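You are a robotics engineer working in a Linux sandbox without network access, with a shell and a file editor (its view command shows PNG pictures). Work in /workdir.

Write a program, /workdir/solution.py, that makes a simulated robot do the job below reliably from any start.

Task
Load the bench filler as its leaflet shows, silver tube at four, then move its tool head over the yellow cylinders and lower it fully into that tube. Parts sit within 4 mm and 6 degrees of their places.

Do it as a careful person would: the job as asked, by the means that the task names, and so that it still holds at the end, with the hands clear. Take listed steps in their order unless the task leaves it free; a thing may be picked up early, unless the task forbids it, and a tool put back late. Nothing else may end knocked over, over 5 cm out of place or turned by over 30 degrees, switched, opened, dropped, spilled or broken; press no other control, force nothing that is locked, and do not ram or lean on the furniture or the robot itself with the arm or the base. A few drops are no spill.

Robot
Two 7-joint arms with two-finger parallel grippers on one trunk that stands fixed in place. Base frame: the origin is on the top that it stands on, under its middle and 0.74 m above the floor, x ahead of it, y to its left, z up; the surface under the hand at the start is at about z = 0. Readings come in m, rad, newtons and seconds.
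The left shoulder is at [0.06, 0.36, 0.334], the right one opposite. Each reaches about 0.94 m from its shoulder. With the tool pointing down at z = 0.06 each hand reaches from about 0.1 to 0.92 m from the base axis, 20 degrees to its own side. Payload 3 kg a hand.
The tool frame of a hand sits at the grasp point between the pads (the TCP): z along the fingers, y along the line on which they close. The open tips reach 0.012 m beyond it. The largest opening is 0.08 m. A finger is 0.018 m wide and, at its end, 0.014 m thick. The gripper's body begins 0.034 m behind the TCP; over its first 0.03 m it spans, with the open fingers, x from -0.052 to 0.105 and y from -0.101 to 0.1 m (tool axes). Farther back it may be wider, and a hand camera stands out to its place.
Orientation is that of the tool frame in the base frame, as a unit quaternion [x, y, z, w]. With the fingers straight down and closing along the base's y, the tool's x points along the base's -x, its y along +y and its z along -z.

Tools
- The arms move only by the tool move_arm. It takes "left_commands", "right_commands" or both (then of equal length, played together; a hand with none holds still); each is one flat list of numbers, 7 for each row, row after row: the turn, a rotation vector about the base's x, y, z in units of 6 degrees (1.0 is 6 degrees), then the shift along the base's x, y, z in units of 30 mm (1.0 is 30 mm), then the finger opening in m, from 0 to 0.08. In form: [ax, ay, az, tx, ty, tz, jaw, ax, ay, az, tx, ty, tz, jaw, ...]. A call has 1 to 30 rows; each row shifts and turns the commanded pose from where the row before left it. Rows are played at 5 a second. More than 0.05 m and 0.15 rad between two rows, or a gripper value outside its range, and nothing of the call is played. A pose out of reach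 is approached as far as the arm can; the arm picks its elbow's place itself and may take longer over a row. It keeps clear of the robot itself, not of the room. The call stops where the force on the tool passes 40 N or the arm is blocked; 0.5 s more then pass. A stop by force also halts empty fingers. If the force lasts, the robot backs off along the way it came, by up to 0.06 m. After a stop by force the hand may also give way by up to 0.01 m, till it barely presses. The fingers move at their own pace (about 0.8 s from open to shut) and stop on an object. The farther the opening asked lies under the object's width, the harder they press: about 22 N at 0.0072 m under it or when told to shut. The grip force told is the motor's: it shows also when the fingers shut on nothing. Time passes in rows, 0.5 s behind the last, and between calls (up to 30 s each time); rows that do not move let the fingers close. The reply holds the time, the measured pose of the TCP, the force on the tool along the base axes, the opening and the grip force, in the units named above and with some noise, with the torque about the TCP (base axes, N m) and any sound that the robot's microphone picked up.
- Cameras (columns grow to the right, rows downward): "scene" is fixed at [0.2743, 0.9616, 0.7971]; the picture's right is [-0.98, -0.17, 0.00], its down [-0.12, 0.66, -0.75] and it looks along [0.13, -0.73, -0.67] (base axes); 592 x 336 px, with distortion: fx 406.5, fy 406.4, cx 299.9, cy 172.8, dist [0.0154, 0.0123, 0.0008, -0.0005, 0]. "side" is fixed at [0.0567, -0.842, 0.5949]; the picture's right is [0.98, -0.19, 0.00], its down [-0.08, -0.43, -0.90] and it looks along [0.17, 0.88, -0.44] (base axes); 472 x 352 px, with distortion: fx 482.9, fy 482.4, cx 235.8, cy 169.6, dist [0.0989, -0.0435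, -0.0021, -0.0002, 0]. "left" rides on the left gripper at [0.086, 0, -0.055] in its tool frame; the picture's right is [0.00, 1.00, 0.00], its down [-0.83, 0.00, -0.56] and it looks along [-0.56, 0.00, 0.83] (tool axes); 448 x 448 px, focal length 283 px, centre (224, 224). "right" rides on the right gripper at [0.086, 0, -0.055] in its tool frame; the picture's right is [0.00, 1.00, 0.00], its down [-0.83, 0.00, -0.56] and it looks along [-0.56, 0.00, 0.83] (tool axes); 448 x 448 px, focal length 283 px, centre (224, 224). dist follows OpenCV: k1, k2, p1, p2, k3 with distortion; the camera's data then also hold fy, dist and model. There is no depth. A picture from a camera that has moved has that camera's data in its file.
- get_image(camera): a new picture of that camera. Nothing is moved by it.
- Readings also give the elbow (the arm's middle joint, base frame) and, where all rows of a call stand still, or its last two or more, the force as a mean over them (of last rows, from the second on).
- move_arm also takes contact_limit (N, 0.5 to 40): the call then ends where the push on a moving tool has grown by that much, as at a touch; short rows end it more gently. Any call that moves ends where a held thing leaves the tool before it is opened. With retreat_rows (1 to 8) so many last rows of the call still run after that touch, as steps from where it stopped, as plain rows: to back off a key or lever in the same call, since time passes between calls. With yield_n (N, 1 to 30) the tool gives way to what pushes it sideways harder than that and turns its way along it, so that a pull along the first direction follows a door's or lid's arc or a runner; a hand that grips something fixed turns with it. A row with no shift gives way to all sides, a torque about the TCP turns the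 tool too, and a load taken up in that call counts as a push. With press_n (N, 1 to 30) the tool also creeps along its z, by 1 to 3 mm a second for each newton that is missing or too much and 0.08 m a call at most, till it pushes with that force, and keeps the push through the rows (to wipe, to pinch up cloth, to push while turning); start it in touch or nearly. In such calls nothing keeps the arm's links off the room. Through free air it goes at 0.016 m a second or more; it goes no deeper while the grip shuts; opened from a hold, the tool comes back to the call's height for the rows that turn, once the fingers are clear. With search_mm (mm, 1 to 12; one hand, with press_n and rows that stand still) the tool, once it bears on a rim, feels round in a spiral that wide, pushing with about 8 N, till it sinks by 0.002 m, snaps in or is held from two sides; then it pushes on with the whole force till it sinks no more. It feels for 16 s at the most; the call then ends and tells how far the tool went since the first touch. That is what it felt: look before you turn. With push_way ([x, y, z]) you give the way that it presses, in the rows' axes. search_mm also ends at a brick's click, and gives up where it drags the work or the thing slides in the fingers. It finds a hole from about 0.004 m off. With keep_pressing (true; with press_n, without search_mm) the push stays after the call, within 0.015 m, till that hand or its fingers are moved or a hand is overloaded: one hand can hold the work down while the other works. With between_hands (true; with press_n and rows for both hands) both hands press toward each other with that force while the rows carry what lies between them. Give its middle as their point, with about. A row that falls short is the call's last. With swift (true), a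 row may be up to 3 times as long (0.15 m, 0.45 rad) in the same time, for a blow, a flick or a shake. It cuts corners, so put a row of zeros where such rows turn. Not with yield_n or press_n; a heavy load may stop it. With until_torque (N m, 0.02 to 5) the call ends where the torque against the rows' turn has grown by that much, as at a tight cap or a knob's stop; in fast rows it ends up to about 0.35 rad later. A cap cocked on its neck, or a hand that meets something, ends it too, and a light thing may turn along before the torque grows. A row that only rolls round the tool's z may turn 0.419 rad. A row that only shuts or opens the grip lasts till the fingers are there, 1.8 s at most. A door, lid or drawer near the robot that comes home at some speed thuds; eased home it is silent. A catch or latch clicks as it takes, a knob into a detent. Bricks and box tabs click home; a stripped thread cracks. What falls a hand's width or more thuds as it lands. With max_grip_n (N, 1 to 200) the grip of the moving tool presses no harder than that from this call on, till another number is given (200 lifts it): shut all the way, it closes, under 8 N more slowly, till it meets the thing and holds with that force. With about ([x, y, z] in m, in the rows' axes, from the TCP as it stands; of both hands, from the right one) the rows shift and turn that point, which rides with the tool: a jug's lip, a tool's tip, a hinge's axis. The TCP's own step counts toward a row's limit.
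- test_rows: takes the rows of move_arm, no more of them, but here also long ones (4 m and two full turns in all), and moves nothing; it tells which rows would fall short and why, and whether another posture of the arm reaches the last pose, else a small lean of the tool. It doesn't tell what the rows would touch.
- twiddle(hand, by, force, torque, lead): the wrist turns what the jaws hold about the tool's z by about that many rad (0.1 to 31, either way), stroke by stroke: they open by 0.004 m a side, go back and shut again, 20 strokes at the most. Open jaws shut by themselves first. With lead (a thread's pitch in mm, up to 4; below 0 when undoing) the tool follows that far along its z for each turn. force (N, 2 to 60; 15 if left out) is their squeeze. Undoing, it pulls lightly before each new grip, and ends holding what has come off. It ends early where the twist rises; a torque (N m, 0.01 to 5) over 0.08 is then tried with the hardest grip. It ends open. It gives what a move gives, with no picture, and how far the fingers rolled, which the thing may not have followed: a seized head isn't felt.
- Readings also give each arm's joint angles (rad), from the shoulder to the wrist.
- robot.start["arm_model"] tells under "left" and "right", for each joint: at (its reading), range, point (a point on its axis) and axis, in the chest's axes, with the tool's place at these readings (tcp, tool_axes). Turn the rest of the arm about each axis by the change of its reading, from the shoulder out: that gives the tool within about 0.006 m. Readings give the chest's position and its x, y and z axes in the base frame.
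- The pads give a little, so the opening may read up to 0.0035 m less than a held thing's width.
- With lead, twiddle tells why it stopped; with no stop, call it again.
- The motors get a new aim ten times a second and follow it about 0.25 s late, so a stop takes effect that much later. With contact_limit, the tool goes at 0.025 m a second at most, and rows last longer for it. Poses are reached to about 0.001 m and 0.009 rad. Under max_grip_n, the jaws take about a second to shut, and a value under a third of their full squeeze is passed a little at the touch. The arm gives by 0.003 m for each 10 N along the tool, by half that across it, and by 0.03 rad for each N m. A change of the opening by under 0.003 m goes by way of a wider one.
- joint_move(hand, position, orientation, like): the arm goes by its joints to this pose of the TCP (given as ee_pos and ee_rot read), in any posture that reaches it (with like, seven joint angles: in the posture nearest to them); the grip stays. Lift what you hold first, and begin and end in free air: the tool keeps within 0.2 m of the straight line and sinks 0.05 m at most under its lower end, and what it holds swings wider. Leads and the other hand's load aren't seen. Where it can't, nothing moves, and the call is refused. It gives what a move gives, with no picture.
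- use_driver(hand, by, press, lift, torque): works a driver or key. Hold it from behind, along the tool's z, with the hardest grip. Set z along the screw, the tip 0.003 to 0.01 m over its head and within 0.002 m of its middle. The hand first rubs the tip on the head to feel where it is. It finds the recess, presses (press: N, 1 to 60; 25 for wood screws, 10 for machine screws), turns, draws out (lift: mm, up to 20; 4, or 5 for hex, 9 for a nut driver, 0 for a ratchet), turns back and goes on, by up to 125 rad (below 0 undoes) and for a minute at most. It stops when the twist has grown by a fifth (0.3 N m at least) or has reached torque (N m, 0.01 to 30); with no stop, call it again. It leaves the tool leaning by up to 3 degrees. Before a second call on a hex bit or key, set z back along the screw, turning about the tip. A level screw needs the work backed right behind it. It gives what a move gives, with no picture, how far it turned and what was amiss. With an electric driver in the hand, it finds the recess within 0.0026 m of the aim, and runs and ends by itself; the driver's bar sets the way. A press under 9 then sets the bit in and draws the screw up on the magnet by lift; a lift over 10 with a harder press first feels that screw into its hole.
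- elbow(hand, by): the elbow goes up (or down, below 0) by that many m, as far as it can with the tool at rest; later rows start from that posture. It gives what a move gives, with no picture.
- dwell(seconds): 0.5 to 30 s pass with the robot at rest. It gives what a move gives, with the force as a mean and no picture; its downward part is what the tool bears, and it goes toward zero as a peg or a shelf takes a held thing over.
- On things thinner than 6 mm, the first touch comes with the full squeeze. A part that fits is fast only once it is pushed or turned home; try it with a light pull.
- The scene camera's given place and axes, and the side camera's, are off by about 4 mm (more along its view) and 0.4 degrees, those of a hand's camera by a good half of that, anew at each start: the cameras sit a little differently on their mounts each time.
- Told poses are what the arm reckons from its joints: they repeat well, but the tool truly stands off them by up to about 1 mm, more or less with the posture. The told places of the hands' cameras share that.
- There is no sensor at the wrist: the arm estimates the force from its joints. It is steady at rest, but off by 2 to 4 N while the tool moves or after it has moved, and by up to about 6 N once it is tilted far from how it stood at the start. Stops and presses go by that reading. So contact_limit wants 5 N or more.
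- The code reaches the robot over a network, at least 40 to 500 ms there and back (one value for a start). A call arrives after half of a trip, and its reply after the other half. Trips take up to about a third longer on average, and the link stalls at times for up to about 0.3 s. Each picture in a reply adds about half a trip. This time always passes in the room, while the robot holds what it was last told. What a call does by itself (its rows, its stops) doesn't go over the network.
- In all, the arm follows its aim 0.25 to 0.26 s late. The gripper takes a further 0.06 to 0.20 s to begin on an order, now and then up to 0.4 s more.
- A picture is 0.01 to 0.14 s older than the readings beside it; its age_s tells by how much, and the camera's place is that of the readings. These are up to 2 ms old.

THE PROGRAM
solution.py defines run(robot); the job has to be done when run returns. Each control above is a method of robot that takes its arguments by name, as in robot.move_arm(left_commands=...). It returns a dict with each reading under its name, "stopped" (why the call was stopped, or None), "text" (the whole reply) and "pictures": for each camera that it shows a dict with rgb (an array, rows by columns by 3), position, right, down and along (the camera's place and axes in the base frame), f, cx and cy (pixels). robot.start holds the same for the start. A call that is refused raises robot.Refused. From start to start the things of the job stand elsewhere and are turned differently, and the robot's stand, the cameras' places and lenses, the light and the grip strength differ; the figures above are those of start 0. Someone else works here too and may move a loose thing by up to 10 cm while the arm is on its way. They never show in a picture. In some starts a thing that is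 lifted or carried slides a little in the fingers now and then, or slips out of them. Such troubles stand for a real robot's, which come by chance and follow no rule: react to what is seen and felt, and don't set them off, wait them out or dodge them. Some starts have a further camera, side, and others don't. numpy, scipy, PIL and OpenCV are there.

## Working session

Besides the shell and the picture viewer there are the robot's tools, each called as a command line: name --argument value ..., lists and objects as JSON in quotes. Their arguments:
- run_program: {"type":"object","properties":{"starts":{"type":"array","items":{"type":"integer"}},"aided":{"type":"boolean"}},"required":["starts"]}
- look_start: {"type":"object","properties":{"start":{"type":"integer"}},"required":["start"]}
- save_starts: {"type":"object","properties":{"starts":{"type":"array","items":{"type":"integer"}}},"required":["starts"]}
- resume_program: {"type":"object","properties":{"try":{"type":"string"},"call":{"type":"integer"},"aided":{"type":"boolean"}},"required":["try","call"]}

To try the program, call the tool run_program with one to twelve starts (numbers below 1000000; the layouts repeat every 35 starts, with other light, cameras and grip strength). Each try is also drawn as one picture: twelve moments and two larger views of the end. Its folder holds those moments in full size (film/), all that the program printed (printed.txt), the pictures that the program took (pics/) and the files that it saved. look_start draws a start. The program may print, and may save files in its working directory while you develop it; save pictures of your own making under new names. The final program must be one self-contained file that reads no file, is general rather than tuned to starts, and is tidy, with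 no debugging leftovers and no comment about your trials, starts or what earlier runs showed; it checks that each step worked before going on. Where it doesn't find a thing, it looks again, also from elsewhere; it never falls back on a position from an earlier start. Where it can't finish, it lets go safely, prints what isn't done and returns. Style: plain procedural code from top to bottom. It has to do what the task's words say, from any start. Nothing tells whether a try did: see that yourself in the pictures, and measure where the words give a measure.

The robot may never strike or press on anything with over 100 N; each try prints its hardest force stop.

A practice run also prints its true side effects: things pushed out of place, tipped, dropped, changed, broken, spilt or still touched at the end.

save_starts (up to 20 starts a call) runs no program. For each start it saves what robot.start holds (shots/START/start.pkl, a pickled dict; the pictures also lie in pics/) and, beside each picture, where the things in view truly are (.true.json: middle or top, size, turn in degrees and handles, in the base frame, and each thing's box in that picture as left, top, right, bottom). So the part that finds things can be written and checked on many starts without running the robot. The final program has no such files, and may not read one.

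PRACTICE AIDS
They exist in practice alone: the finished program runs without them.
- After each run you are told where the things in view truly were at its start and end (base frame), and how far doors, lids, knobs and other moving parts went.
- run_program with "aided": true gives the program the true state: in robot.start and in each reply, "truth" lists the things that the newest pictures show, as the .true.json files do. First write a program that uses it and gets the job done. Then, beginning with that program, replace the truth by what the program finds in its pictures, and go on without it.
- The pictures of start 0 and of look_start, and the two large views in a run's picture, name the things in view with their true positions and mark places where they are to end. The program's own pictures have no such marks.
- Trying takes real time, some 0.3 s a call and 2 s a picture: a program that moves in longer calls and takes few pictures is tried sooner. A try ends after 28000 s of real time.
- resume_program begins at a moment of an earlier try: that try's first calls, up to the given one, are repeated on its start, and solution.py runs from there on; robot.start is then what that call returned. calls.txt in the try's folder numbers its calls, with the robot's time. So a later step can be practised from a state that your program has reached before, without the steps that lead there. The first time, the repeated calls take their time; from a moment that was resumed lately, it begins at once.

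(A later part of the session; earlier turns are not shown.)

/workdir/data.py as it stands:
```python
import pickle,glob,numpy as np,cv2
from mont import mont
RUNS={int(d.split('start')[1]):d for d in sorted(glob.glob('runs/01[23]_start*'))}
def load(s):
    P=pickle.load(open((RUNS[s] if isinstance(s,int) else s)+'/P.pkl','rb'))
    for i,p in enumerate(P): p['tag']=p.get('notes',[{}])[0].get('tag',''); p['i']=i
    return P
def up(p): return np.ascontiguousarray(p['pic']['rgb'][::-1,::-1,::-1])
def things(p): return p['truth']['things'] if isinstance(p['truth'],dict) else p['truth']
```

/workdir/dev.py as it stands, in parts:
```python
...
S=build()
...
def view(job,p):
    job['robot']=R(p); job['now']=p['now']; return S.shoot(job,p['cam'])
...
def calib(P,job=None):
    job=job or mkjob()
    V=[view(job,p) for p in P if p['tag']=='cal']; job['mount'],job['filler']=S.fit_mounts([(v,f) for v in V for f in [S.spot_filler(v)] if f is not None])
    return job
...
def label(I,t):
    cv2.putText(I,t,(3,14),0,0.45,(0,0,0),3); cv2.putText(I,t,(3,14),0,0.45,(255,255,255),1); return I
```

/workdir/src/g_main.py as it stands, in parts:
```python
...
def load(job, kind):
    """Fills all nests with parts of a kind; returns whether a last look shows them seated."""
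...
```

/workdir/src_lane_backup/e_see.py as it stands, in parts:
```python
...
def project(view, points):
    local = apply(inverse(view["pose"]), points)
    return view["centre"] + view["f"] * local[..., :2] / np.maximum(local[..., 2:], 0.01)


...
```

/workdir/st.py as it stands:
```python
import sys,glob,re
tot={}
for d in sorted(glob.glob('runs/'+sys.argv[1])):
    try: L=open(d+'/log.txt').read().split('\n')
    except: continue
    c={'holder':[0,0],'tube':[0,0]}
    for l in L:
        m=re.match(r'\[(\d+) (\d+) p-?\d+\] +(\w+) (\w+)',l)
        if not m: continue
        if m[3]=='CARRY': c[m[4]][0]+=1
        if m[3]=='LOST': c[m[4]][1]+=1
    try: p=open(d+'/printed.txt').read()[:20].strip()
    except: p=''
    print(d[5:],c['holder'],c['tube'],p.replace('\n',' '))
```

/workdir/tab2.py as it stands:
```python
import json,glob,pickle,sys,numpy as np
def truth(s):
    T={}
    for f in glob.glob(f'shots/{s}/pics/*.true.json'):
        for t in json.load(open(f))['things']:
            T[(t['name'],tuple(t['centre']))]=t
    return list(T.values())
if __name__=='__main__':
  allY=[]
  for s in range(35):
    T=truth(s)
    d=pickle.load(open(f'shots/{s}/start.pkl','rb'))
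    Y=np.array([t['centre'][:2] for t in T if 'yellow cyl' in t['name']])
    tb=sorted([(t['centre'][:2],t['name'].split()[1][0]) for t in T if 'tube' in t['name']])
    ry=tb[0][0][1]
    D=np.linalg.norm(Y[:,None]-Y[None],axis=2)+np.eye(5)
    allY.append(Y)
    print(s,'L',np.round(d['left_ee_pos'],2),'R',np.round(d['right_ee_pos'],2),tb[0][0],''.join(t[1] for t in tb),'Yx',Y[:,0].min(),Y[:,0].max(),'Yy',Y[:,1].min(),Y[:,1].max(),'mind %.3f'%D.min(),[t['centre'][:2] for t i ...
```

run_program --starts '[17,18,23,24]' --aided true

```text
start 17: the program ran to its end; ended at 1798 s after 848 calls; force stops 5, the hardest at 55 N; side effects: bf tube0 on the floor; picture: runs/023_start17/film.png
truly, at the start (base frame, m): small yellow cylinder middle [0.088, 0.059, 0.035], turned 18.0 degrees; short black tube middle [0.239, 0.62, 0.063], turned -90.0 degrees; small yellow cylinder middle [0.192, -0.084, 0.035], turned 108.0 degrees; short black tube middle [0.471, 0.62, 0.063], turned -90.0 degrees; small yellow cylinder middle [0.289, -0.05, 0.035], turned 44.0 degrees; short black tube middle [0.355, 0.62, 0.063], turned -90.0 degrees; small yellow cylinder middle [0.397, -0.162, 0.035], turned 153.0 degrees; short silver tube middle [0.297, 0.62, 0.063], turned -90.0 degrees; small yellow cylinder middle [0.39, -0.03, 0.035], turned -105.0 degrees; short black tube middle [0.413, 0.62, 0.063], turned -90.0 degrees; filler tool head middle [0.361, 0.5, 0.249], slid to 0.0 (shut 0.0, open 0.04); filler carriage middle [0.415, 0.5, 0.182], slid to 0.0 (shut 0.0, open 0.407); filler leaflet middle [0.585, 0.042, 0.133], turned -93.0 degrees; hose chart middle [0.624, -0.49, 0.133], turned -90.0 degrees
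truly, at the end (base frame, m): small yellow cylinder middle [0.359, 0.245, 0.051], turned 180.0 degrees; short black tube middle [-0.253, 0.067, -0.727], turned -65.0 degrees; small yellow cylinder middle [0.36, 0.169, 0.051], turned -180.0 degrees; short black tube middle [0.36, 0.322, 0.086], turned -150.0 degrees; small yellow cylinder middle [0.36, 0.397, 0.051], turned -90.0 degrees; short black tube middle [0.36, 0.093, 0.086], turned 165.0 degrees; small yellow cylinder middle [0.36, 0.092, 0.051], turned -180.0 degrees; short silver tube middle [0.36, 0.169, 0.086], turned -148.0 degrees; small yellow cylinder middle [0.36, 0.321, 0.051], turned -89.0 degrees; short black tube middle [0.358, 0.245, 0.086], turned -168.0 degrees; filler tool head middle [0.361, 0.5, 0.249], slid to 0.0 (shut 0.0, open 0.04); filler carriage middle [0.415, 0.5, 0.182], slid to 0.0 (shut 0.0, open 0.407)
truly, parts that move: filler tool head slides from 0 (shut) to 40 (open) mm: 0 at the start, 0 to 0 on the way, 0 at the end; filler carriage slides from 0 (shut) to 407 (open) mm: 0 at the start, 0 to 0 on the way, 0 at the end
Not done: setting the tubes into the holders; sliding the head to four; lowering the head into the silver tube

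start 18: the program ran to its end; ended at 553 s after 340 calls; force stops 0; side effects: none; picture: runs/023_start18/film.png
truly, at the start (base frame, m): small yellow cylinder middle [0.059, 0.135, 0.035], turned -105.0 degrees; short black tube middle [0.239, 0.67, 0.063], turned -90.0 degrees; small yellow cylinder middle [0.16, -0.123, 0.035], turned -99.0 degrees; short black tube middle [0.471, 0.67, 0.063], turned -90.0 degrees; small yellow cylinder middle [0.237, 0.075, 0.035], turned 21.0 degrees; short black tube middle [0.355, 0.67, 0.063], turned -90.0 degrees; small yellow cylinder middle [0.252, -0.013, 0.035], turned 92.0 degrees; short silver tube middle [0.297, 0.67, 0.063], turned -90.0 degrees; small yellow cylinder middle [0.384, -0.013, 0.035], turned -137.0 degrees; short black tube middle [0.413, 0.67, 0.063], turned -90.0 degrees; filler tool head middle [0.361, 0.55, 0.249], slid to 0.0 (shut 0.0, open 0.04); filler carriage middle [0.415, 0.55, 0.182], slid to 0.0 (shut 0.0, open 0.407); filler leaflet middle [0.598, 0.129, 0.133], turned -88.0 degrees; yellow hose plug middle [0.375, -0.19, 0.008], turned -90.0 degrees; yellow hose plug middle [0.375, -0.27, 0.008], turned -90.0 degrees
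truly, at the end (base frame, m): small yellow cylinder middle [0.36, 0.219, 0.051], turned -180.0 degrees; short black tube middle [0.359, 0.143, 0.086], turned -165.0 degrees; small yellow cylinder middle [0.359, 0.142, 0.051], turned -90.0 degrees; short black tube middle [0.361, 0.448, 0.086], turned -130.0 degrees; small yellow cylinder middle [0.359, 0.371, 0.051], turned 0.0 degrees; short black tube middle [0.36, 0.296, 0.086], turned -180.0 degrees; small yellow cylinder middle [0.359, 0.295, 0.051], turned -180.0 degrees; short silver tube middle [0.36, 0.22, 0.086], turned 150.0 degrees; small yellow cylinder middle [0.36, 0.448, 0.051], turned 0.0 degrees; short black tube middle [0.359, 0.372, 0.086], turned -165.0 degrees
truly, parts that move: filler tool head slides from 0 (shut) to 40 (open) mm: 0 at the start, 0 to 40 on the way, 40 at the end; filler carriage slides from 0 (shut) to 407 (open) mm: 0 at the start, 0 to 331.2 on the way, 331.1 at the end
Done: the filler is loaded and its head is down in the silver tube.

start 23: the program ran to its end; ended at 474 s after 332 calls; force stops 0; side effects: none; picture: runs/023_start23/film.png
truly, at the start (base frame, m): small yellow cylinder middle [0.242, -0.095, 0.035], turned 77.0 degrees; short black tube middle [0.239, 0.57, 0.063], turned -90.0 degrees; small yellow cylinder middle [0.132, -0.205, 0.035], turned 53.0 degrees; short black tube middle [0.471, 0.57, 0.063], turned -90.0 degrees; small yellow cylinder middle [0.331, -0.073, 0.035], turned -37.0 degrees; short black tube middle [0.355, 0.57, 0.063], turned -90.0 degrees; small yellow cylinder middle [0.405, -0.189, 0.035], turned 42.0 degrees; short silver tube middle [0.297, 0.57, 0.063], turned -90.0 degrees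; small yellow cylinder middle [0.454, -0.08, 0.035], turned -7.0 degrees; short black tube middle [0.413, 0.57, 0.063], turned -90.0 degrees; filler tool head middle [0.361, 0.45, 0.249], slid to 0.0 (shut 0.0, open 0.04); filler carriage middle [0.415, 0.45, 0.182], slid to 0.0 (shut 0.0, open 0.407); yellow hose plug middle [0.375, -0.37, 0.008], turned -90.0 degrees; blue hose plug middle [0.375, -0.43, 0.008], turned -90.0 degrees; yellow hose plug middle [0.375, -0.29, 0.008], turned -90.0 degrees; hose chart middle [0.624, -0.54, 0.133], turned -90.0 degrees
truly, at the end (base frame, m): small yellow cylinder middle [0.36, 0.195, 0.051], turned 180.0 degrees; short black tube middle [0.359, 0.044, 0.086], turned -165.0 degrees; small yellow cylinder middle [0.36, 0.043, 0.051], turned 180.0 degrees; short black tube middle [0.361, 0.346, 0.086], turned -165.0 degrees; small yellow cylinder middle [0.361, 0.347, 0.051], turned 90.0 degrees; short black tube middle [0.36, 0.194, 0.086], turned -165.0 degrees; small yellow cylinder middle [0.36, 0.119, 0.051], turned 90.0 degrees; short silver tube middle [0.36, 0.118, 0.086], turned 180.0 degrees; small yellow cylinder middle [0.36, 0.271, 0.051], turned 90.0 degrees; short black tube middle [0.359, 0.27, 0.086], turned -180.0 degrees
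truly, parts that move: filler tool head slides from 0 (shut) to 40 (open) mm: 0 at the start, 0 to 40 on the way, 40 at the end; filler carriage slides from 0 (shut) to 407 (open) mm: 0 at the start, 0 to 331.3 on the way, 331.3 at the end
Done: the filler is loaded and its head is down in the silver tube.

start 24: the program ran to its end; ended at 642 s after 508 calls; force stops 0; side effects: none; picture: runs/023_start24/film.png
truly, at the start (base frame, m): small yellow cylinder middle [0.213, 0.031, 0.035], turned 51.0 degrees; short black tube middle [0.239, 0.57, 0.063], turned -90.0 degrees; small yellow cylinder middle [0.138, -0.15, 0.035], turned 105.0 degrees; short black tube middle [0.471, 0.57, 0.063], turned -90.0 degrees; small yellow cylinder middle [0.35, -0.075, 0.035], turned -92.0 degrees; short black tube middle [0.355, 0.57, 0.063], turned -90.0 degrees; small yellow cylinder middle [0.308, -0.172, 0.035], turned -37.0 degrees; short silver tube middle [0.297, 0.57, 0.063], turned -90.0 degrees; small yellow cylinder middle [0.433, -0.11, 0.035], turned 145.0 degrees; short black tube middle [0.413, 0.57, 0.063], turned -90.0 degrees; yellow hose plug middle [0.375, -0.29, 0.008], turned -90.0 degrees; yellow hose plug middle [0.375, -0.37, 0.008], turned -90.0 degrees; blue hose plug middle [0.375, -0.43, 0.008], turned -90.0 degrees; hose chart middle [0.624, -0.54, 0.133], turned -90.0 degrees; filler leaflet middle [0.614, 0.02, 0.133], turned -90.0 degrees; filler tool head middle [0.361, 0.45, 0.249], slid to 0.0 (shut 0.0, open 0.04)
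truly, at the end (base frame, m): small yellow cylinder middle [0.36, 0.347, 0.051], turned -180.0 degrees; short black tube middle [0.359, 0.043, 0.086], turned -149.0 degrees; small yellow cylinder middle [0.359, 0.043, 0.051], turned 90.0 degrees; short black tube middle [0.471, 0.57, 0.063], turned -90.0 degrees; small yellow cylinder middle [0.359, 0.271, 0.051], turned 90.0 degrees; short black tube middle [0.001, 0.226, 0.013], turned 167.0 degrees; small yellow cylinder middle [0.36, 0.119, 0.051], turned 90.0 degrees; short silver tube middle [0.36, 0.119, 0.086], turned -132.0 degrees; small yellow cylinder middle [0.36, 0.195, 0.051], turned -90.0 degrees; short black tube middle [0.413, 0.57, 0.063], turned -90.0 degrees; filler tool head middle [0.361, 0.45, 0.249], slid to 0.0 (shut 0.0, open 0.04); filler carriage middle [0.415, 0.45, 0.182], slid to 0.0 (shut 0.0, open 0.407)
truly, parts that move: filler tool head slides from 0 (shut) to 40 (open) mm: 0 at the start, 0 to 0 on the way, 0 at the end; filler carriage slides from 0 (shut) to 407 (open) mm: 0 at the start, 0 to 0 on the way, 0 at the end
Not done: setting the tubes into the holders; sliding the head to four; lowering the head into the silver tube
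```

```bash
cd /workdir && python st.py '023*'; python tr.py '023*' | cut -c1-2500; grep -h "leant\|NO BYPASS\|UNCLEAR" runs/023*/log.txt | cut -c1-250 | head -20
```

```text
023_start17 [5, 0] [6, 2] Not done: setting th
023_start18 [6, 0] [5, 0] Done: the filler is
023_start23 [5, 0] [5, 0] Done: the filler is
023_start24 [5, 0] [4, 2] Not done: setting th
== runs/023_start17 CARRYl1[24,62,11]>[36,9,3]; LOST@181; CARRYl2[36,62,11]>[36,9,3]; p31 at [-29,14,-73] t90; p32 at [-25,7,-73] t90; CARRYl1[30,62,11]>[36,17,3]; PUSHl1[32,58][9,0]; CARRYl1[41,62,11]>[36,24,3]; LOST@336; PUSHl-0[49,-4][-1,3]; FORCE joint_m@422; FORCE joint_m@423; PUSHl0[49,-4][-1,3]; FORCE joint_m@424; FORCE joint_m@425; PUSHr0[49,-4][-1,3]; FORCE joint_m@430; PUSHl1[49,-4][-1,3]; CARRYl1[41,62,11]>[36,24,3]; CARRYl1[47,62,11]>[36,32,3]
== runs/023_start18 CARRYl1[24,67,11]>[36,14,3]; CARRYl1[30,67,11]>[36,22,3]; CARRYl1[35,67,11]>[36,30,3]; CARRYl1[41,67,11]>[36,37,3]; CARRYl2[47,67,11]>[36,45,3]
== runs/023_start23 CARRYl1[24,57,11]>[36,4,3]; CARRYl1[30,57,11]>[36,12,3]; CARRYl1[36,57,11]>[36,20,3]; CARRYl1[41,57,11]>[36,27,3]; CARRYl2[47,57,11]>[36,35,3]
== runs/023_start24 CARRYl1[24,57,11]>[36,4,3]; LOST@176; CARRYl1[30,57,11]>[36,12,3]; CARRYl1[36,57,11]>[36,20,3]; LOST@252; PUSHl-9[30,35][-3,-6]; p44 at [26,23,6] t0; PUSHl-8[30,35][-3,-6]; PUSHl-7[30,35][-3,-6]
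```

```bash
cd /workdir && awk -F'[[ ]' '$2>=165 && $2<=186' runs/023_start17/log.txt | grep -v locate | cut -c1-170; echo ....; awk -F'[[ ]' '$2>=296 && $2<=345' runs/023_start17/log.txt | grep -v 'locate tube [a-z]* 0.[34]' | cut -c1-170; echo ...; awk -F'[[ ]' '$2>=416 && $2<=432' runs/023_start17/log.txt | grep -v 'locate tube [a-z]* 0.[3]' | cut -c1-330
```

```text
[165 236 p28] look left [0.3564 0.6195 0.0622] 0.28
[167 237 p29]   shine [(0.54, 0.93, False), (0.58, 0.9, False), (0.46, 0.87, False), (0.5, 0.83, False), (0.86, 0.7, True)]
[167 237 p29] CARRY tube 5 left cost 0.87 [0.2391 0.6202 0.1067] [-0.12 -0.12 -0.98] to [0.3601 0.0924 0.0282] [-0.76 -0.39 -0.22  2.84 -0.15  0.86 -0.06]
[169 244 p29]  jm left [0.3273 0.6826 0.2567] qerr 0.032
[170 245 p29]  jm left [0.2391 0.6202 0.1917] qerr 0.024
[173 247 p30]   adjust [ 0.3  0.5 -0. ] [-0. -0.  0.]
[176 252 p30]   forget tube 5 [0.2394 0.6206 0.0622]
[177 254 p30] bypass 6 price 0.97
[178 261 p30]  jm left [0.2388 0.6201 0.2818] qerr 0.004
[179 262 p30]  jm left [0.2661 0.4997 0.2769] qerr 0.005
[180 263 p30]  jm left [0.2659 0.4297 0.277 ] qerr 0.006
[181 264 p30] TEXT joint_move stopped (left hand): the held thing left the tool; the commanded pose is now the measured one ['heard: thud', 'stopped (left hand): the held
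[181 264 p30]  jm left [0.26   0.1328 0.2403] qerr 0.702
[181 264 p30] LOST tube [0.2926 0.3847 0.2743] 0.0
[183 267 p30] TEXT dwell None ['heard: thud, thud']
[184 267 p31]   shine [(0.7, 0.65, False)]
[184 267 p31] CARRY tube 7 left cost 1.95 [0.3557 0.6199 0.1067] [ 0.24 -0.24 -0.94] to [0.3601 0.0924 0.0282] [ 0.12 -0.34 -0.99  2.73  0.11  0.64  1.43]
[186 281 p31]  jm left [0.2857 0.4372 0.3153] qerr 0.005
....
[296 508 p53]  jm left [ 0.2652 -0.0305  0.3634] qerr 0.007
[296 508 p53] look left [ 0.2798 -0.0054  0.0303] 0.42
[298 509 p54]   forget tube 20 [0.4931 0.0064 0.013 ]
[299 515 p54]  jm left [0.2403 0.1956 0.3631] qerr 0.003
[299 515 p54] look left [0.2404 0.2247 0.0301] 0.42
[301 516 p55]   locate tube free 0.54 true [0.36, 0.093, 0.086] err [ 30.3  10.3 -12.4] tilt 82.1/0 yaw 0.0
[302 525 p55]  jm left [ 0.3594 -0.1475  0.3598] qerr 0.055
[302 525 p55] look left [ 0.3593 -0.2056  0.0305] 0.42
[305 531 p56]  jm left [0.4565 0.2214 0.4092] qerr 0.020
[306 533 p56]  jm left [0.3109 0.4364 0.359 ] qerr 0.031
[306 533 p56] look left [0.3111 0.4945 0.0298] 0.42
[309 540 p57]  jm left [0.4966 0.5193 0.3629] qerr 0.030
[309 540 p57] look left [0.5111 0.494  0.0298] 0.42
[311 541 p58]   locate tube seated 0.94 true [0.471, 0.62, 0.063] err [ 1.1  0.1 -0.8] tilt 0.1/0 yaw 0.0
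[311 541 p58]   locate tube seated 0.65 true [0.413, 0.62, 0.063] err [ 1.4 -0.4 -0.8] tilt 0.1/0 yaw 0.0
[312 544 p58]  jm left [0.4405 0.2733 0.3631] qerr 0.005
[312 544 p58] look left [0.4404 0.2442 0.0301] 0.42
[314 546 p59]   locate tube lying 0.74 true [0.36, 0.093, 0.086] err [133.1 -83.  -73. ] tilt 90.0/0 yaw 0.0
[314 546 p59]   locate tube lying 0.74 true [0.36, 0.093, 0.086] err [133.1 -82.9 -73. ] tilt 90.0/0 yaw 0.0
[315 553 p59]  jm left [0.1098 0.0032 0.3596] qerr 0.037
[315 553 p59] look left [ 0.1097 -0.0549  0.0304] 0.42
[318 558 p60]  jm left [0.0602 0.1661 0.3632] qerr 0.008
[318 558 p60] look left [0.0603 0.1952 0.0301] 0.42
[321 568 p61]  jm left [0.2826 0.2975 0.3661] qerr 0.008
[322 571 p61]  jm left [0.2113 0.5867 0.3589] qerr 0.005
[322 571 p61] look left [0.2114 0.6448 0.0297] 0.42
[324 572 p62]   locate tube seated 0.88 true [0.413, 0.62, 0.063] err [ 1.1 -0.  -0.8] tilt 0.1/0 yaw 0.0
[325 577 p62]  jm left [0.4409 0.7939 0.3587] qerr 0.009
[325 577 p62] look left [0.412  0.8443 0.0295] 0.42
[327 578 p63]   locate tube seated 0.91 true [0.413, 0.62, 0.063] err [-0.2  0.1 -0.8] tilt 0.1/0 yaw 0.0
[327 578 p63] CARRY tube 8 left cost 1.06 [0.4128 0.6201 0.1067] [ 0.17 -0.3  -0.94] to [0.3604 0.2444 0.0281] [ 0.2  -0.08 -0.93  2.53  0.4   0.78  1.06]
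[329 584 p63]  jm left [0.4128 0.6201 0.1917] qerr 0.028
[332 586 p64]   locate tube seated 0.81 true [0.413, 0.62, 0.063] err [ 0.3  0.4 -0.8] tilt 0.1/0 yaw 0.0
[332 586 p64]   adjust [0.5 0.4 0. ] [-0.  0. -0.]
[335 591 p64]   forget tube 8 [0.4133 0.6204 0.0622]
[336 593 p64] TEXT move_arm stopped in row 5 (left hand): the held thing left the tool; the commanded pose is now the measured one ['stopped in row 5 (left hand): the hel
[336 593 p64] bypass 4 price 1.04
[336 593 p64] LOST tube [0.4131 0.6201 0.192 ] 0.0
[340 602 p65]   locate tube seated 0.89 true [0.413, 0.621, 0.063] err [ 0.4  0.4 -0.8] tilt 0.1/0 yaw 0.0
[341 606 p65]  jm left [0.4129 0.6052 0.2742] qerr 0.005
[342 607 p65]  jm left [0.413  0.5905 0.2739] qerr 0.009
[343 609 p65] look left [0.4131 0.6201 0.03  ] 0.33
[345 610 p66]   locate tube seated 0.92 true [0.471, 0.62, 0.063] err [ 0.7  0.3 -0.8] tilt 0.1/0 yaw 0.0
[345 610 p66]   locate tube seated 0.94 true [0.413, 0.621, 0.063] err [ 0.4  0.1 -0.8] tilt 0.1/0 yaw 0.0
[345 610 p66]   locate tube seated 0.94 true [0.413, 0.621, 0.063] err [ 0.4  0.1 -0.8] tilt 0.1/0 yaw 0.0
[345 610 p66]   shine [(0.55, 0.94, False)]
...
[416 795 p87]   locate tube seated 0.84 true [0.413, 0.621, 0.063] err [ 0.6 -0.1 -0.8] tilt 0.1/0 yaw 0.0
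[416 795 p87]   shine [(0.7, 0.66, False)]
[417 799 p87]  jm left [0.4409 0.7939 0.3587] qerr 0.009
[417 799 p87] look left [0.412  0.8443 0.0295] 0.42
[419 800 p88]   locate tube seated 0.87 true [0.413, 0.621, 0.063] err [-0.4 -0.2 -0.8] tilt 0.1/0 yaw 0.0
[419 800 p88]   shine [(0.7, 0.66, False)]
[419 800 p88] PUSH tube left cost -0.45 [ 0.4865 -0.0427  0.0243] [ 0.66  0.38 -0.64] [-0.0149  0.026  -0.    ] [ 1.66  0.75 -0.77  2.09 -0.73  0.59 -0.94]
[421 809 p88]  jm left [0.609  0.4347 0.2496] qerr 0.035
[422 810 p88] TEXT joint_move stopped (left hand): the force on the tool passed its limit at 55 N (the readings are from after the stop); the commanded pose is now the measured one ['stopped (left hand): the force on the tool passed its limit at 55 N (the readings are from after the stop); the commanded pose is now the measured 
[422 810 p88]  jm left [0.476  0.0475 0.1763] qerr 1.001
[422 810 p88] PUSH tube left cost -0.27 [ 0.4865 -0.0427  0.0243] [ 0.66  0.38 -0.64] [-0.0149  0.026  -0.    ] [ 0.69  0.59  0.28  2.02 -1.35  1.05 -0.66]
[423 815 p88] TEXT joint_move stopped (left hand): the force on the tool passed its limit at 45 N (the readings are from after the stop); the commanded pose is now the measured one ['stopped (left hand): the force on the tool passed its limit at 45 N (the readings are from after the stop); the commanded pose is now the measured 
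[423 815 p88]  jm left [0.4878 0.0886 0.2137] qerr 0.521
[423 815 p88] PUSH tube left cost 0.26 [ 0.4865 -0.0427  0.0243] [ 0.66  0.38 -0.64] [-0.0149  0.026  -0.    ] [ 0.18  0.81  0.86  2.02 -1.63  1.39 -0.64]
[424 819 p88] TEXT joint_move stopped (left hand): the force on the tool passed its limit at 48 N (the readings are from after the stop); the commanded pose is now the measured one ['stopped (left hand): the force on the tool passed its limit at 48 N (the readings are from after the stop); the commanded pose is now the measured 
[424 819 p88]  jm left [0.5377 0.1094 0.1954] qerr 0.610
[424 819 p88] PUSH tube left cost 0.35 [ 0.4865 -0.0427  0.0243] [ 0.66  0.38 -0.64] [-0.0149  0.026  -0.    ] [ 1.12  0.58 -0.19  2.04 -1.15  0.86 -0.72]
[425 823 p88] TEXT joint_move stopped (left hand): the force on the tool passed its limit at 40 N (the readings are from after the stop); the commanded pose is now the measured one ['stopped (left hand): the force on the tool passed its limit at 40 N (the readings are from after the stop); the commanded pose is now the measured 
[425 823 p88]  jm left [0.5752 0.0532 0.2037] qerr 0.071
[425 823 p88] PUSH tube right cost 0.46 [ 0.494  -0.0423  0.0308] [ 0.17  0.3  -0.94] [-0.0149  0.026  -0.    ] [ 0.14  0.41  0.44  2.45 -0.01  0.01  1.06]
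[426 827 p88]  jm left [0.5115 0.2232 0.3071] qerr 0.036
[427 830 p88]  jm left [0.3961 0.6432 0.5425] qerr 0.028
[429 834 p88]  jm right [ 0.4103 -0.5236  0.4609] qerr 0.004
[430 836 p88] TEXT joint_move stopped (right hand): the force on the tool passed its limit at 40 N (the readings are from after the stop); the commanded pose is now the measured one ['stopped (right hand): the force on the tool passed its limit at 40 N (the readings are from after the stop); the commanded pose is now the measure
[430 836 p88]  jm right [ 0.494  -0.0423  0.0908] qerr 0.553
[430 836 p88] PUSH tube left cost 0.52 [ 0.494  -0.0423  0.0308] [ 0.17  0.3  -0.94] [-0.0149  0.026  -0.    ] [ 1.04  0.55 -0.24  1.97 -0.31  0.76  0.54]
[431 840 p88]  jm right [ 0.3961 -0.6432  0.5425] qerr 0.032
[432 843 p88]  jm left [0.4495 0.4715 0.4237] qerr 0.004
```

```bash
cd /workdir && awk -F'[[ ]' '$2>=163 && $2<=180' runs/023_start24/log.txt | grep -v locate | cut -c1-170; echo ....; awk -F'[[ ]' '$2>=240 && $2<=330' runs/023_start24/log.txt | grep -v 'locate tube [a-z]* 0.[34]\|seated\| jm \|check' | cut -c1-170 | head -60
```

```text
[163 206 p30]  jm left [0.2415 0.5264 0.321 ] qerr 0.009
[164 208 p30]  jm left [0.3311 0.6114 0.254 ] qerr 0.015
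[164 208 p30] look left [0.3549 0.5702 0.063 ] 0.28
[166 209 p31]   shine [(1.0, 0.93, True), (0.53, 0.92, False), (0.68, 0.87, False), (0.57, 0.82, False), (0.59, 0.79, False)]
[166 209 p31] CARRY tube 5 left cost 1.31 [0.2386 0.5687 0.1075] [-0.24 -0.24 -0.94] to [0.3602 0.0432 0.0281] [-0.48 -0.43 -0.4   2.84 -0.2   1.07  0.1 ]
[168 214 p31]  jm left [0.2497 0.5793 0.2274] qerr 0.005
[169 217 p31]  jm left [0.2386 0.5687 0.1925] qerr 0.010
[172 219 p32]   adjust [ 1.   1.9 -0. ] [-0.  0.  0.]
[175 223 p32]   forget tube 5 [0.2396 0.5707 0.063 ]
[176 225 p32] TEXT move_arm stopped in row 5 (left hand): the held thing left the tool; the commanded pose is now the measured one ['stopped in row 5 (left hand): the hel
[176 225 p32] bypass 6 price 0.96
[176 225 p32] LOST tube [0.2392 0.5705 0.1933] 0.0
....
[245 330 p43]   adjust [-0.6  0.7  0. ] [-0.  0.  0.]
[248 335 p43]   forget tube 7 [0.3547 0.5708 0.063 ]
[249 336 p43] bypass 5 price 0.91
[252 346 p43] TEXT joint_move None ['heard: thud']
[252 346 p43] LOST tube [0.2605 0.2352 0.2406] 0.0182
[255 348 p44]   locate tube lying 0.50 true [0.258, 0.232, 0.058] err [ 54.3  43.8 -39. ] tilt 90.0/0 yaw 0.0
[255 348 p44]   shine [(0.49, 0.5, False)]
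[255 348 p44] PUSH tube left cost -8.89 [0.3044 0.3516 0.0361] [ 0.47  0.35 -0.81] [-0.0345 -0.0609 -0.0001] [ 2.13  0.51 -1.74  2.97 -2.5   0.06 -3.24]
[259 372 p44] REFUSED joint_move it found no way there; nothing moved
[260 373 p44] REFUSED joint_move it found no way there; nothing moved
[260 373 p44] REFUSED joint_move it found no way there; nothing moved
[261 374 p44] REFUSED joint_move it found no way there; nothing moved
[262 375 p44] REFUSED joint_move it found no way there; nothing moved
[262 375 p44] PUSH tube left cost -8.89 [0.3044 0.3516 0.0361] [ 0.47  0.35 -0.81] [-0.0345 -0.0609 -0.0001] [ 2.13  0.51 -1.74  2.97 -2.49  0.07 -0.1 ]
[262 375 p44] REFUSED joint_move it found no way there; nothing moved
[262 375 p44] REFUSED joint_move it found no way there; nothing moved
[263 378 p44] REFUSED joint_move it found no way there; nothing moved
[263 378 p44] REFUSED joint_move it found no way there; nothing moved
[265 380 p44] REFUSED joint_move it found no way there; nothing moved
[266 380 p44] REFUSED joint_move it found no way there; nothing moved
[266 380 p44] PUSH tube left cost -8.65 [0.3044 0.3516 0.0361] [ 0.47  0.35 -0.81] [-0.0345 -0.0609 -0.0001] [ 2.13  0.51 -1.74  2.97 -2.49  0.07 -0.1 ]
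[266 380 p44] REFUSED joint_move it found no way there; nothing moved
[266 380 p44] REFUSED joint_move it found no way there; nothing moved
[266 380 p44] REFUSED joint_move it found no way there; nothing moved
[266 380 p44] REFUSED joint_move it found no way there; nothing moved
[266 380 p44] REFUSED joint_move it found no way there; nothing moved
[266 380 p44] PUSH tube left cost -8.64 [0.3044 0.3516 0.0361] [ 0.47  0.35 -0.81] [-0.0345 -0.0609 -0.0001] [ 2.13  0.51 -1.74  2.97 -2.5   0.06 -3.24]
[266 380 p44] REFUSED joint_move it found no way there; nothing moved
[266 380 p44] REFUSED joint_move it found no way there; nothing moved
[266 380 p44] REFUSED joint_move it found no way there; nothing moved
[266 380 p44] REFUSED joint_move it found no way there; nothing moved
[266 380 p44] REFUSED joint_move it found no way there; nothing moved
[266 380 p44] PUSH tube left cost -8.42 [0.3044 0.3516 0.0361] [ 0.47  0.35 -0.81] [-0.0345 -0.0609 -0.0001] [-1.01 -0.51  1.4   2.97 -2.5   0.06 -3.24]
[270 394 p44] REFUSED joint_move it found no way there; nothing moved
[271 396 p44] REFUSED joint_move it found no way there; nothing moved
[272 397 p44] REFUSED joint_move it found no way there; nothing moved
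[273 398 p44] REFUSED joint_move it found no way there; nothing moved
[273 398 p44] PUSH tube left cost -8.42 [0.3044 0.3516 0.0361] [ 0.47  0.35 -0.81] [-0.0345 -0.0609 -0.0001] [-1.01 -0.51  1.4   2.97 -2.49  0.07 -0.1 ]
[273 398 p44] REFUSED joint_move it found no way there; nothing moved
[273 398 p44] REFUSED joint_move it found no way there; nothing moved
[274 401 p44] REFUSED joint_move it found no way there; nothing moved
[274 401 p44] REFUSED joint_move it found no way there; nothing moved
[274 401 p44] REFUSED joint_move it found no way there; nothing moved
[274 401 p44] PUSH tube left cost -8.41 [0.3044 0.3516 0.0361] [ 0.47  0.35 -0.81] [-0.0345 -0.0609 -0.0001] [ 2.13  0.51 -1.74  2.97 -2.49  0.07 -0.1 ]
[278 414 p44] REFUSED joint_move it found no way there; nothing moved
[279 415 p44] REFUSED joint_move it found no way there; nothing moved
[280 416 p44] REFUSED joint_move it found no way there; nothing moved
[280 416 p44] REFUSED joint_move it found no way there; nothing moved
[281 417 p44] REFUSED joint_move it found no way there; nothing moved
[281 417 p44] PUSH tube left cost -8.40 [0.3044 0.3516 0.0361] [ 0.47  0.35 -0.81] [-0.0345 -0.0609 -0.0001] [ 2.13  0.51 -1.74  2.97 -2.5   0.06 -3.24]
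[281 417 p44] REFUSED joint_move it found no way there; nothing moved
[282 421 p44] REFUSED joint_move it found no way there; nothing moved
[282 421 p44] REFUSED joint_move it found no way there; nothing moved
[282 421 p44] REFUSED joint_move it found no way there; nothing moved
[283 422 p44] REFUSED joint_move it found no way there; nothing moved
[283 422 p44] PUSH tube left cost -8.18 [0.3044 0.3516 0.0361] [ 0.47  0.35 -0.81] [-0.0345 -0.0609 -0.0001] [-1.01 -0.51  1.4   2.97 -2.49  0.07 -0.1 ]
[287 432 p44] REFUSED joint_move it found no way there; nothing moved
[288 433 p44] REFUSED joint_move it found no way there; nothing moved
[289 435 p44] REFUSED joint_move it found no way there; nothing moved
[290 436 p44] REFUSED joint_move it found no way there; nothing moved
```

```bash
cd /workdir && python st.py '01[4-8]*'; python st.py '02[1-3]*'; for k in 1 2 3 4 5 7; do echo "--exp$k"; head -3 src/exp$k.py | cut -c1-150; done; grep -h "passed its limit" runs/023_start17/log.txt | cut -c300-600
```

```text
014_start0 [7, 2] [0, 0] Not done: setting th
014_start3 [30, 0] [0, 0] Not done: setting th
015_start10 [0, 0] [0, 0] Not done: drops
015_start3 [0, 0] [0, 0] Not done: drops
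015_start5 [0, 0] [0, 0] Not done: drops
015_start6 [0, 0] [0, 0] Not done: drops
016_start3 [0, 0] [0, 0] Not done: probe
017_start0 [5, 0] [5, 0] Done: the filler is
017_start1 [6, 0] [5, 0] Done: the filler is
017_start3 [7, 0] [5, 0] Done: the filler is
017_start5 [21, 2] [30, 2] Not done: setting th
018_start10 [5, 0] [5, 0] Done: the filler is
018_start2 [5, 0] [6, 2] Not done: setting th
018_start4 [6, 0] [5, 0] Done: the filler is
018_start5 [7, 1] [5, 0] Done: the filler is
018_start6 [6, 0] [5, 0] Done: the filler is
018_start7 [5, 0] [6, 1] Done: the filler is
018_start8 [6, 0] [5, 0] Done: the filler is
018_start9 [7, 2] [5, 0] Done: the filler is
021_start1 [0, 0] [0, 0] Not done: trial
021_start11 [0, 0] [0, 0] Not done: trial
021_start3 [0, 0] [0, 0] Not done: trial
022_start15 [6, 0] [6, 1] Done: the filler is
022_start16 [6, 0] [5, 0] Done: the filler is
022_start17 [6, 1] [9, 2] Done: the filler is
022_start18 [5, 0] [6, 1] Not done: setting th
022_start19 [5, 0] [7, 3] Not done: setting th
022_start2 [6, 0] [6, 1] Done: the filler is
022_start20 [6, 0] [10, 4] Not done: setting th
022_start21 [5, 0] [5, 2] Not done: setting th
022_start22 [6, 1] [5, 0] Done: the filler is
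022_start5 [7, 2] [7, 2] Not done: setting th
023_start17 [5, 0] [6, 2] Not done: setting th
023_start18 [6, 0] [5, 0] Done: the filler is
023_start23 [5, 0] [5, 0] Done: the filler is
023_start24 [5, 0] [4, 2] Not done: setting th
--exp1
def best_grip(job, hand, T, h, leans, jaw, solids, spins=range(0,360,15), rise=0.06):
    out=[]
    for lean in leans:
--exp2
def best_grip(job, hand, T, h, leans, jaw, solids, spins=range(0,360,15), rise=0.06):
    out=[]
    for lean in leans:
--exp3
def things(r): return r['truth']['things'] if isinstance(r['truth'],dict) else r['truth']
def tpose(t):
    return frame([*t['centre'][:2],t['centre'][2]-t['size'][2]/2],turn(2,np.radians(t['yaw'])))
--exp4
def drops(job):
    rng = np.random.default_rng(int(1e6 * abs(job["robot"].start["left_ee_pos"][0])))
    load(job, "holder") if False else None
--exp5
def probe(job):
    job["filler"] = frame((0.36, 0.295, 0)); out = []
    for hand, centre, starts in (("right", (0.06, 0.36), [(0.24, 0.12)]), ("left", (0.06, 0.36), [(0.26, 0.13)]), ("left", (0, 0), [(0.26, 0.08)]), ("
--exp7

def trial(job):
    rng = np.random.default_rng(int(job["now"]["clock"] * 1000)); hand = "left"
anded pose is now the measured one']
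anded pose is now the measured one']
anded pose is now the measured one']
anded pose is now the measured one']
mmanded pose is now the measured one']
```

```bash
cd /workdir && cat > t30.py <<'E'
from dev import *
ims=[]
for d,ii in (('runs/023_start17',(59,83,84)),('runs/023_start24',(44,45,46))):
    P=load(d); job=calib(P)
    for i in ii:
        v=view(job,P[i]); I=np.ascontiguousarray(P[i]['pic']['rgb'][...,::-1]).copy()
        for pt in ([(0.4931,0.0064,0.013)] if '17' in d else [(0.312,0.276,0.019),(0.258,0.232,0.058)]):
            cv2.circle(I,tuple(S.project(v,np.array(pt)).round().astype(int).tolist()),6,(0,0,255),1)
        ims.append(label(np.ascontiguousarray(I[::-1,::-1]),f'{d[-7:]} p{i}'))
cv2.imwrite('v/b.png',np.vstack([np.hstack(ims[:3]),np.hstack(ims[3:])]))
E
python t30.py
```

```text
Traceback (most recent call last):
  File "/workdir/t30.py", line 6, in <module>
    v=view(job,P[i]); I=np.ascontiguousarray(P[i]['pic']['rgb'][...,::-1]).copy()
               ~^^^
IndexError: list index out of range
```

View /workdir/v/b.png

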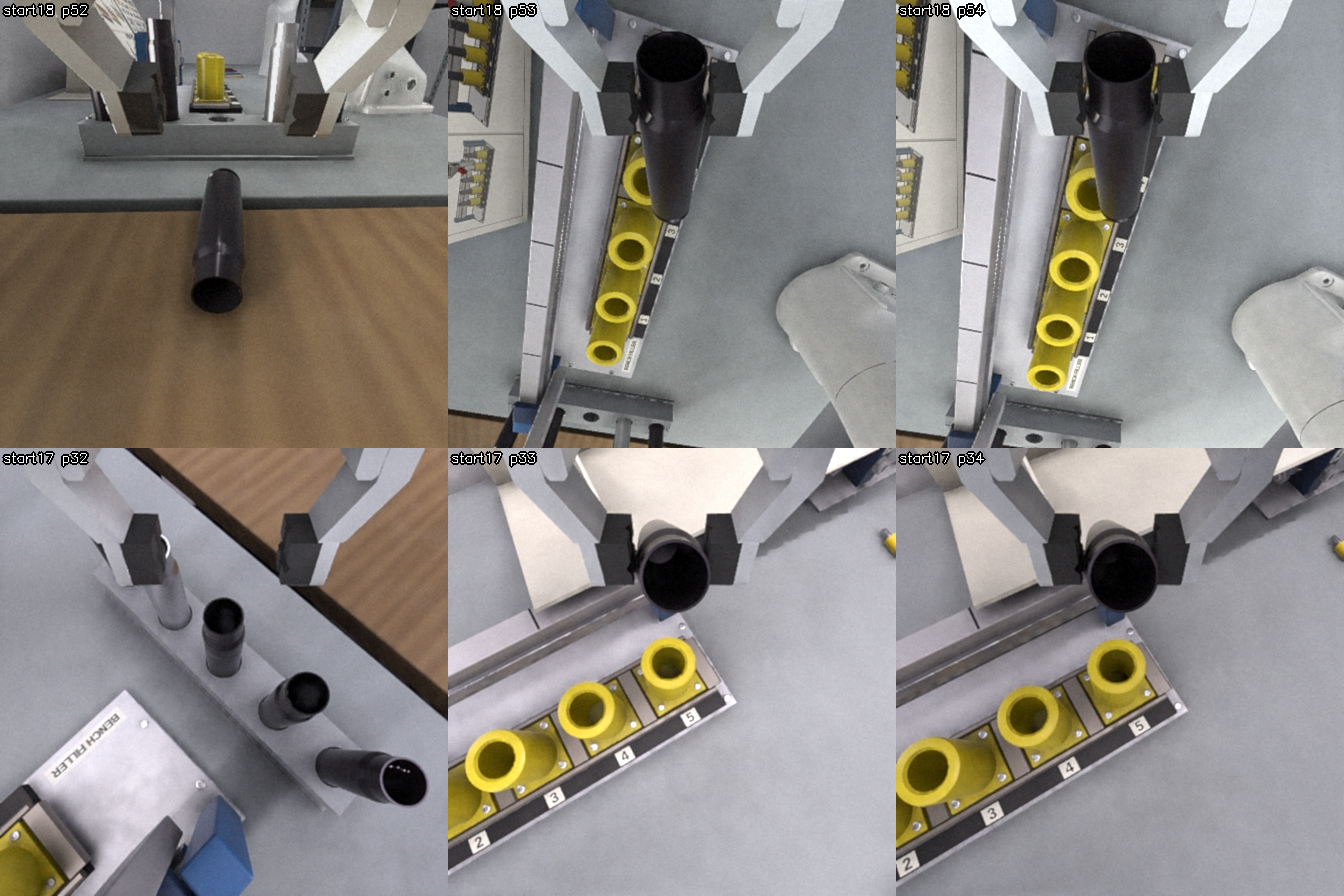

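```bash
cd /workdir && cat src/exp7.py; grep -h "TRIAL\|trial" runs/021_start*/log.txt | cut -c1-120 | head -12; sed -i 's/(59,83,84)/(53,59,82,83,88)/; s/(44,45,46)/(44,)/' t30.py && python t30.py
```

```text
def trial(job):
    rng = np.random.default_rng(int(job["now"]["clock"] * 1000)); hand = "left"
    for k, slot in enumerate(rack_slots(job)):
        job["parts"].append(dict(name=k, kind="tube", pose=slot, state="seated", silver=False))
    for part in job["parts"][::-1]:
        spot = job["filler"] @ frame((0.21, 0.33, 0)); plan = plan_pick(job, part, spot)
        if not plan or not take(job, plan): set_jaw(job, hand, 0.042); rise(job, hand, 0.2); continue
        forget(job, part); rise(job, hand, 0.2); o = plan_put(job, hand, part, spot)
        if not o or not travel(job, hand, o[0][3], part_balls("tube", part["grip"])): continue
        for _ in range(9):
            v, h, w = rng.choice([0.015, 0.03, 0.045, 0.07]), rng.choice([0.032, 0.05, 0.12]), rng.choice([0, 0, 0.3])
            straight(job, hand, shifted(o[0][2], UP * h), 0.06)
            if not is_holding(job, hand, "tube"): log("RESULT natural"); break
            rows = [[0, 0, np.degrees(w) / 30, 0, -v / 5 / 0.03, 0, 0.03 * (i >= 2)] for i in range(5)]
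            job["now"] = job["robot"].move_arm(left_commands=np.ravel(rows).tolist()); job["aim"][hand] = tool(job, hand); job["jaw"][hand] = 0.045
            straight(job, hand, shifted(o[0][2], UP * max(h, 0.06)), 0.05); shoot(job, hand)
            T = _PICS[-1]["truth"]; T = [t for t in (T["things"] if isinstance(T, dict) else T) if "tube" in t["name"] and t["tilt"] < 10 and length((t["centre"] - spot[:3, 3])[:2]) < 0.07]
            log("RESULT", v, h, w, bool(T))
            if not T: break
            g = shifted(o[0][2], (T[0]["centre"] - spot[:3, 3]) * [1, 1, 0])
            straight(job, hand, shifted(g, UP * 0.04)); straight(job, hand, g); set_jaw(job, hand, 0); straight(job, hand, shifted(g, UP * 0.03))
        rise(job, hand, 0.2)
    return False
STEPS = (STEPS[0], ("trial", trial))
[35 54 p8] STEP trial
[35 56 p8] STEP trial
[26 45 p5] STEP trial
```

View /workdir/v/b.png

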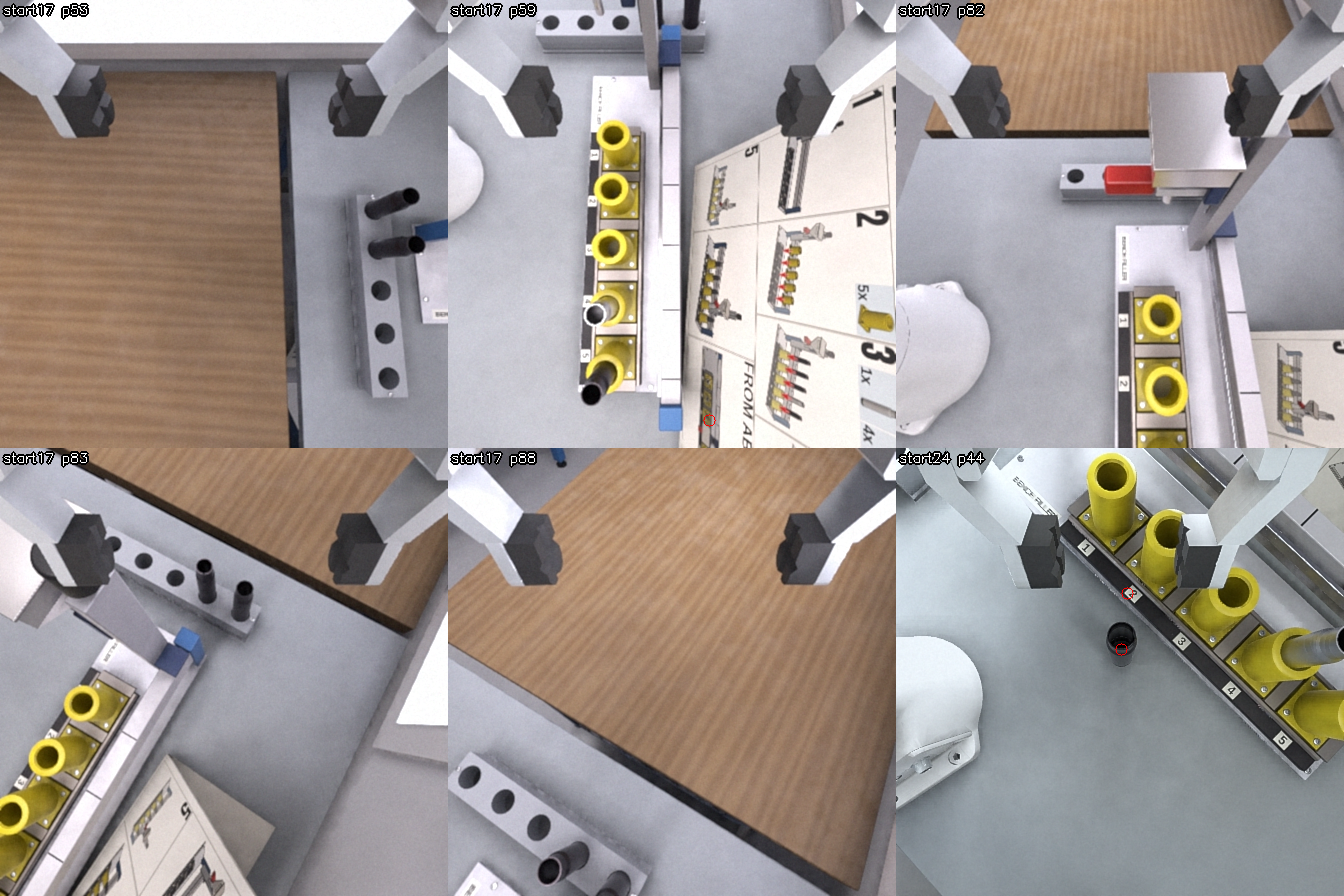

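```bash
cd /workdir && cat > t33.py <<'E'
from tab2 import truth
import numpy as np
for s in range(35):
    T=truth(s); y0=round([t for t in T if 'tube' in t['name']][0]['centre'][1]-0.12,3)
    print(s,y0,[(t['name'][:6],round(t['centre'][0]-.36,3),round(t['centre'][1]-y0+.255,3),t['size'],t['yaw']) for t in T if 'leaflet' in t['name'] or 'chart' in t['name']])
print([t for t in truth(17) if 'leaflet' in t['name']])
E
python t33.py | cut -c1-260; sed -n 420,431p runs/023_start17/calls.txt | cut -c1-200
```

```text
0 0.4 []
1 0.45 [('hose c', 0.264, -0.735, [0.42, 0.193, 0.265], -90.0)]
2 0.45 [('hose c', 0.264, -0.735, [0.42, 0.193, 0.265], -90.0), ('filler', 0.254, -0.175, [0.42, 0.193, 0.265], -90.0)]
3 0.55 [('filler', 0.246, -0.131, [0.42, 0.193, 0.265], -88.0), ('hose c', 0.264, -0.735, [0.42, 0.193, 0.265], -90.0)]
4 0.45 [('hose c', 0.264, -0.735, [0.42, 0.193, 0.265], -90.0), ('filler', 0.239, -0.177, [0.42, 0.193, 0.265], -94.0)]
5 0.45 [('hose c', 0.264, -0.735, [0.42, 0.193, 0.265], -90.0), ('filler', 0.23, -0.106, [0.42, 0.193, 0.265], -94.0)]
6 0.35 [('filler', 0.23, -0.148, [0.42, 0.193, 0.265], -91.0)]
7 0.45 [('hose c', 0.264, -0.735, [0.42, 0.193, 0.265], -90.0)]
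8 0.45 [('filler', 0.254, -0.175, [0.42, 0.193, 0.265], -90.0), ('hose c', 0.264, -0.735, [0.42, 0.193, 0.265], -90.0)]
9 0.45 [('hose c', 0.264, -0.735, [0.42, 0.193, 0.265], -90.0)]
10 0.5 [('filler', 0.251, -0.144, [0.42, 0.193, 0.265], -90.0)]
11 0.45 [('hose c', 0.264, -0.735, [0.42, 0.193, 0.265], -90.0)]
12 0.4 [('hose c', 0.264, -0.735, [0.42, 0.193, 0.265], -90.0)]
13 0.4 [('filler', 0.25, -0.18, [0.42, 0.193, 0.265], -91.0), ('hose c', 0.264, -0.735, [0.42, 0.193, 0.265], -90.0)]
14 0.55 [('filler', 0.257, -0.159, [0.42, 0.193, 0.265], -90.0)]
15 0.5 [('filler', 0.247, -0.148, [0.42, 0.193, 0.265], -87.0), ('hose c', 0.264, -0.735, [0.42, 0.193, 0.265], -90.0)]
16 0.45 [('filler', 0.255, -0.173, [0.42, 0.193, 0.265], -89.0)]
17 0.5 [('filler', 0.225, -0.203, [0.42, 0.193, 0.265], -93.0), ('hose c', 0.264, -0.735, [0.42, 0.193, 0.265], -90.0)]
18 0.55 [('filler', 0.238, -0.166, [0.42, 0.193, 0.265], -88.0)]
19 0.45 [('hose c', 0.264, -0.735, [0.42, 0.193, 0.265], -90.0), ('filler', 0.254, -0.175, [0.42, 0.193, 0.265], -90.0)]
20 0.45 [('hose c', 0.264, -0.735, [0.42, 0.193, 0.265], -90.0), ('filler', 0.252, -0.199, [0.42, 0.193, 0.265], -90.0)]
21 0.45 [('hose c', 0.264, -0.735, [0.42, 0.193, 0.265], -90.0)]
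22 0.45 [('hose c', 0.264, -0.735, [0.42, 0.193, 0.265], -90.0)]
23 0.45 [('hose c', 0.264, -0.735, [0.42, 0.193, 0.265], -90.0)]
24 0.45 [('hose c', 0.264, -0.735, [0.42, 0.193, 0.265], -90.0), ('filler', 0.254, -0.175, [0.42, 0.193, 0.265], -90.0)]
25 0.55 [('filler', 0.245, -0.203, [0.42, 0.193, 0.265], -90.0), ('hose c', 0.264, -0.735, [0.42, 0.193, 0.265], -90.0)]
26 0.45 [('hose c', 0.264, -0.735, [0.42, 0.193, 0.265], -90.0)]
27 0.35 [('filler', 0.241, -0.196, [0.42, 0.193, 0.265], -86.0), ('hose c', 0.264, -0.735, [0.42, 0.193, 0.265], -90.0)]
28 0.45 [('hose c', 0.264, -0.735, [0.42, 0.193, 0.265], -90.0)]
29 0.55 [('filler', 0.247, -0.134, [0.42, 0.193, 0.265], -92.0), ('hose c', 0.264, -0.735, [0.42, 0.193, 0.265], -90.0)]
30 0.55 [('filler', 0.254, -0.175, [0.42, 0.193, 0.265], -90.0), ('hose c', 0.264, -0.735, [0.42, 0.193, 0.265], -90.0)]
31 0.45 [('filler', 0.248, -0.129, [0.42, 0.193, 0.265], -90.0), ('hose c', 0.264, -0.735, [0.42, 0.193, 0.265], -90.0)]
32 0.45 [('hose c', 0.264, -0.735, [0.42, 0.193, 0.265], -90.0)]
33 0.45 []
34 0.55 [('filler', 0.252, -0.156, [0.42, 0.193, 0.265], -90.0), ('hose c', 0.264, -0.735, [0.42, 0.193, 0.265], -90.0)]
[{'name': 'filler leaflet', 'centre': [0.585, 0.042, 0.133], 'size': [0.42, 0.193, 0.265], 'yaw': -93.0, 'tilt': 0, 'foot_top_z': [0.0, 0.265], 'box': [0, 98, 225, 383]}]
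420 805.6 s move_arm
421 808.8 s joint_move
422 810.1 s joint_move
423 814.6 s joint_move
424 818.8 s joint_move
425 823.2 s joint_move
426 827.4 s joint_move
427 830.2 s joint_move
428 831.9 s move_arm
429 833.5 s joint_move
430 835.6 s joint_move
431 840.4 s joint_move
```

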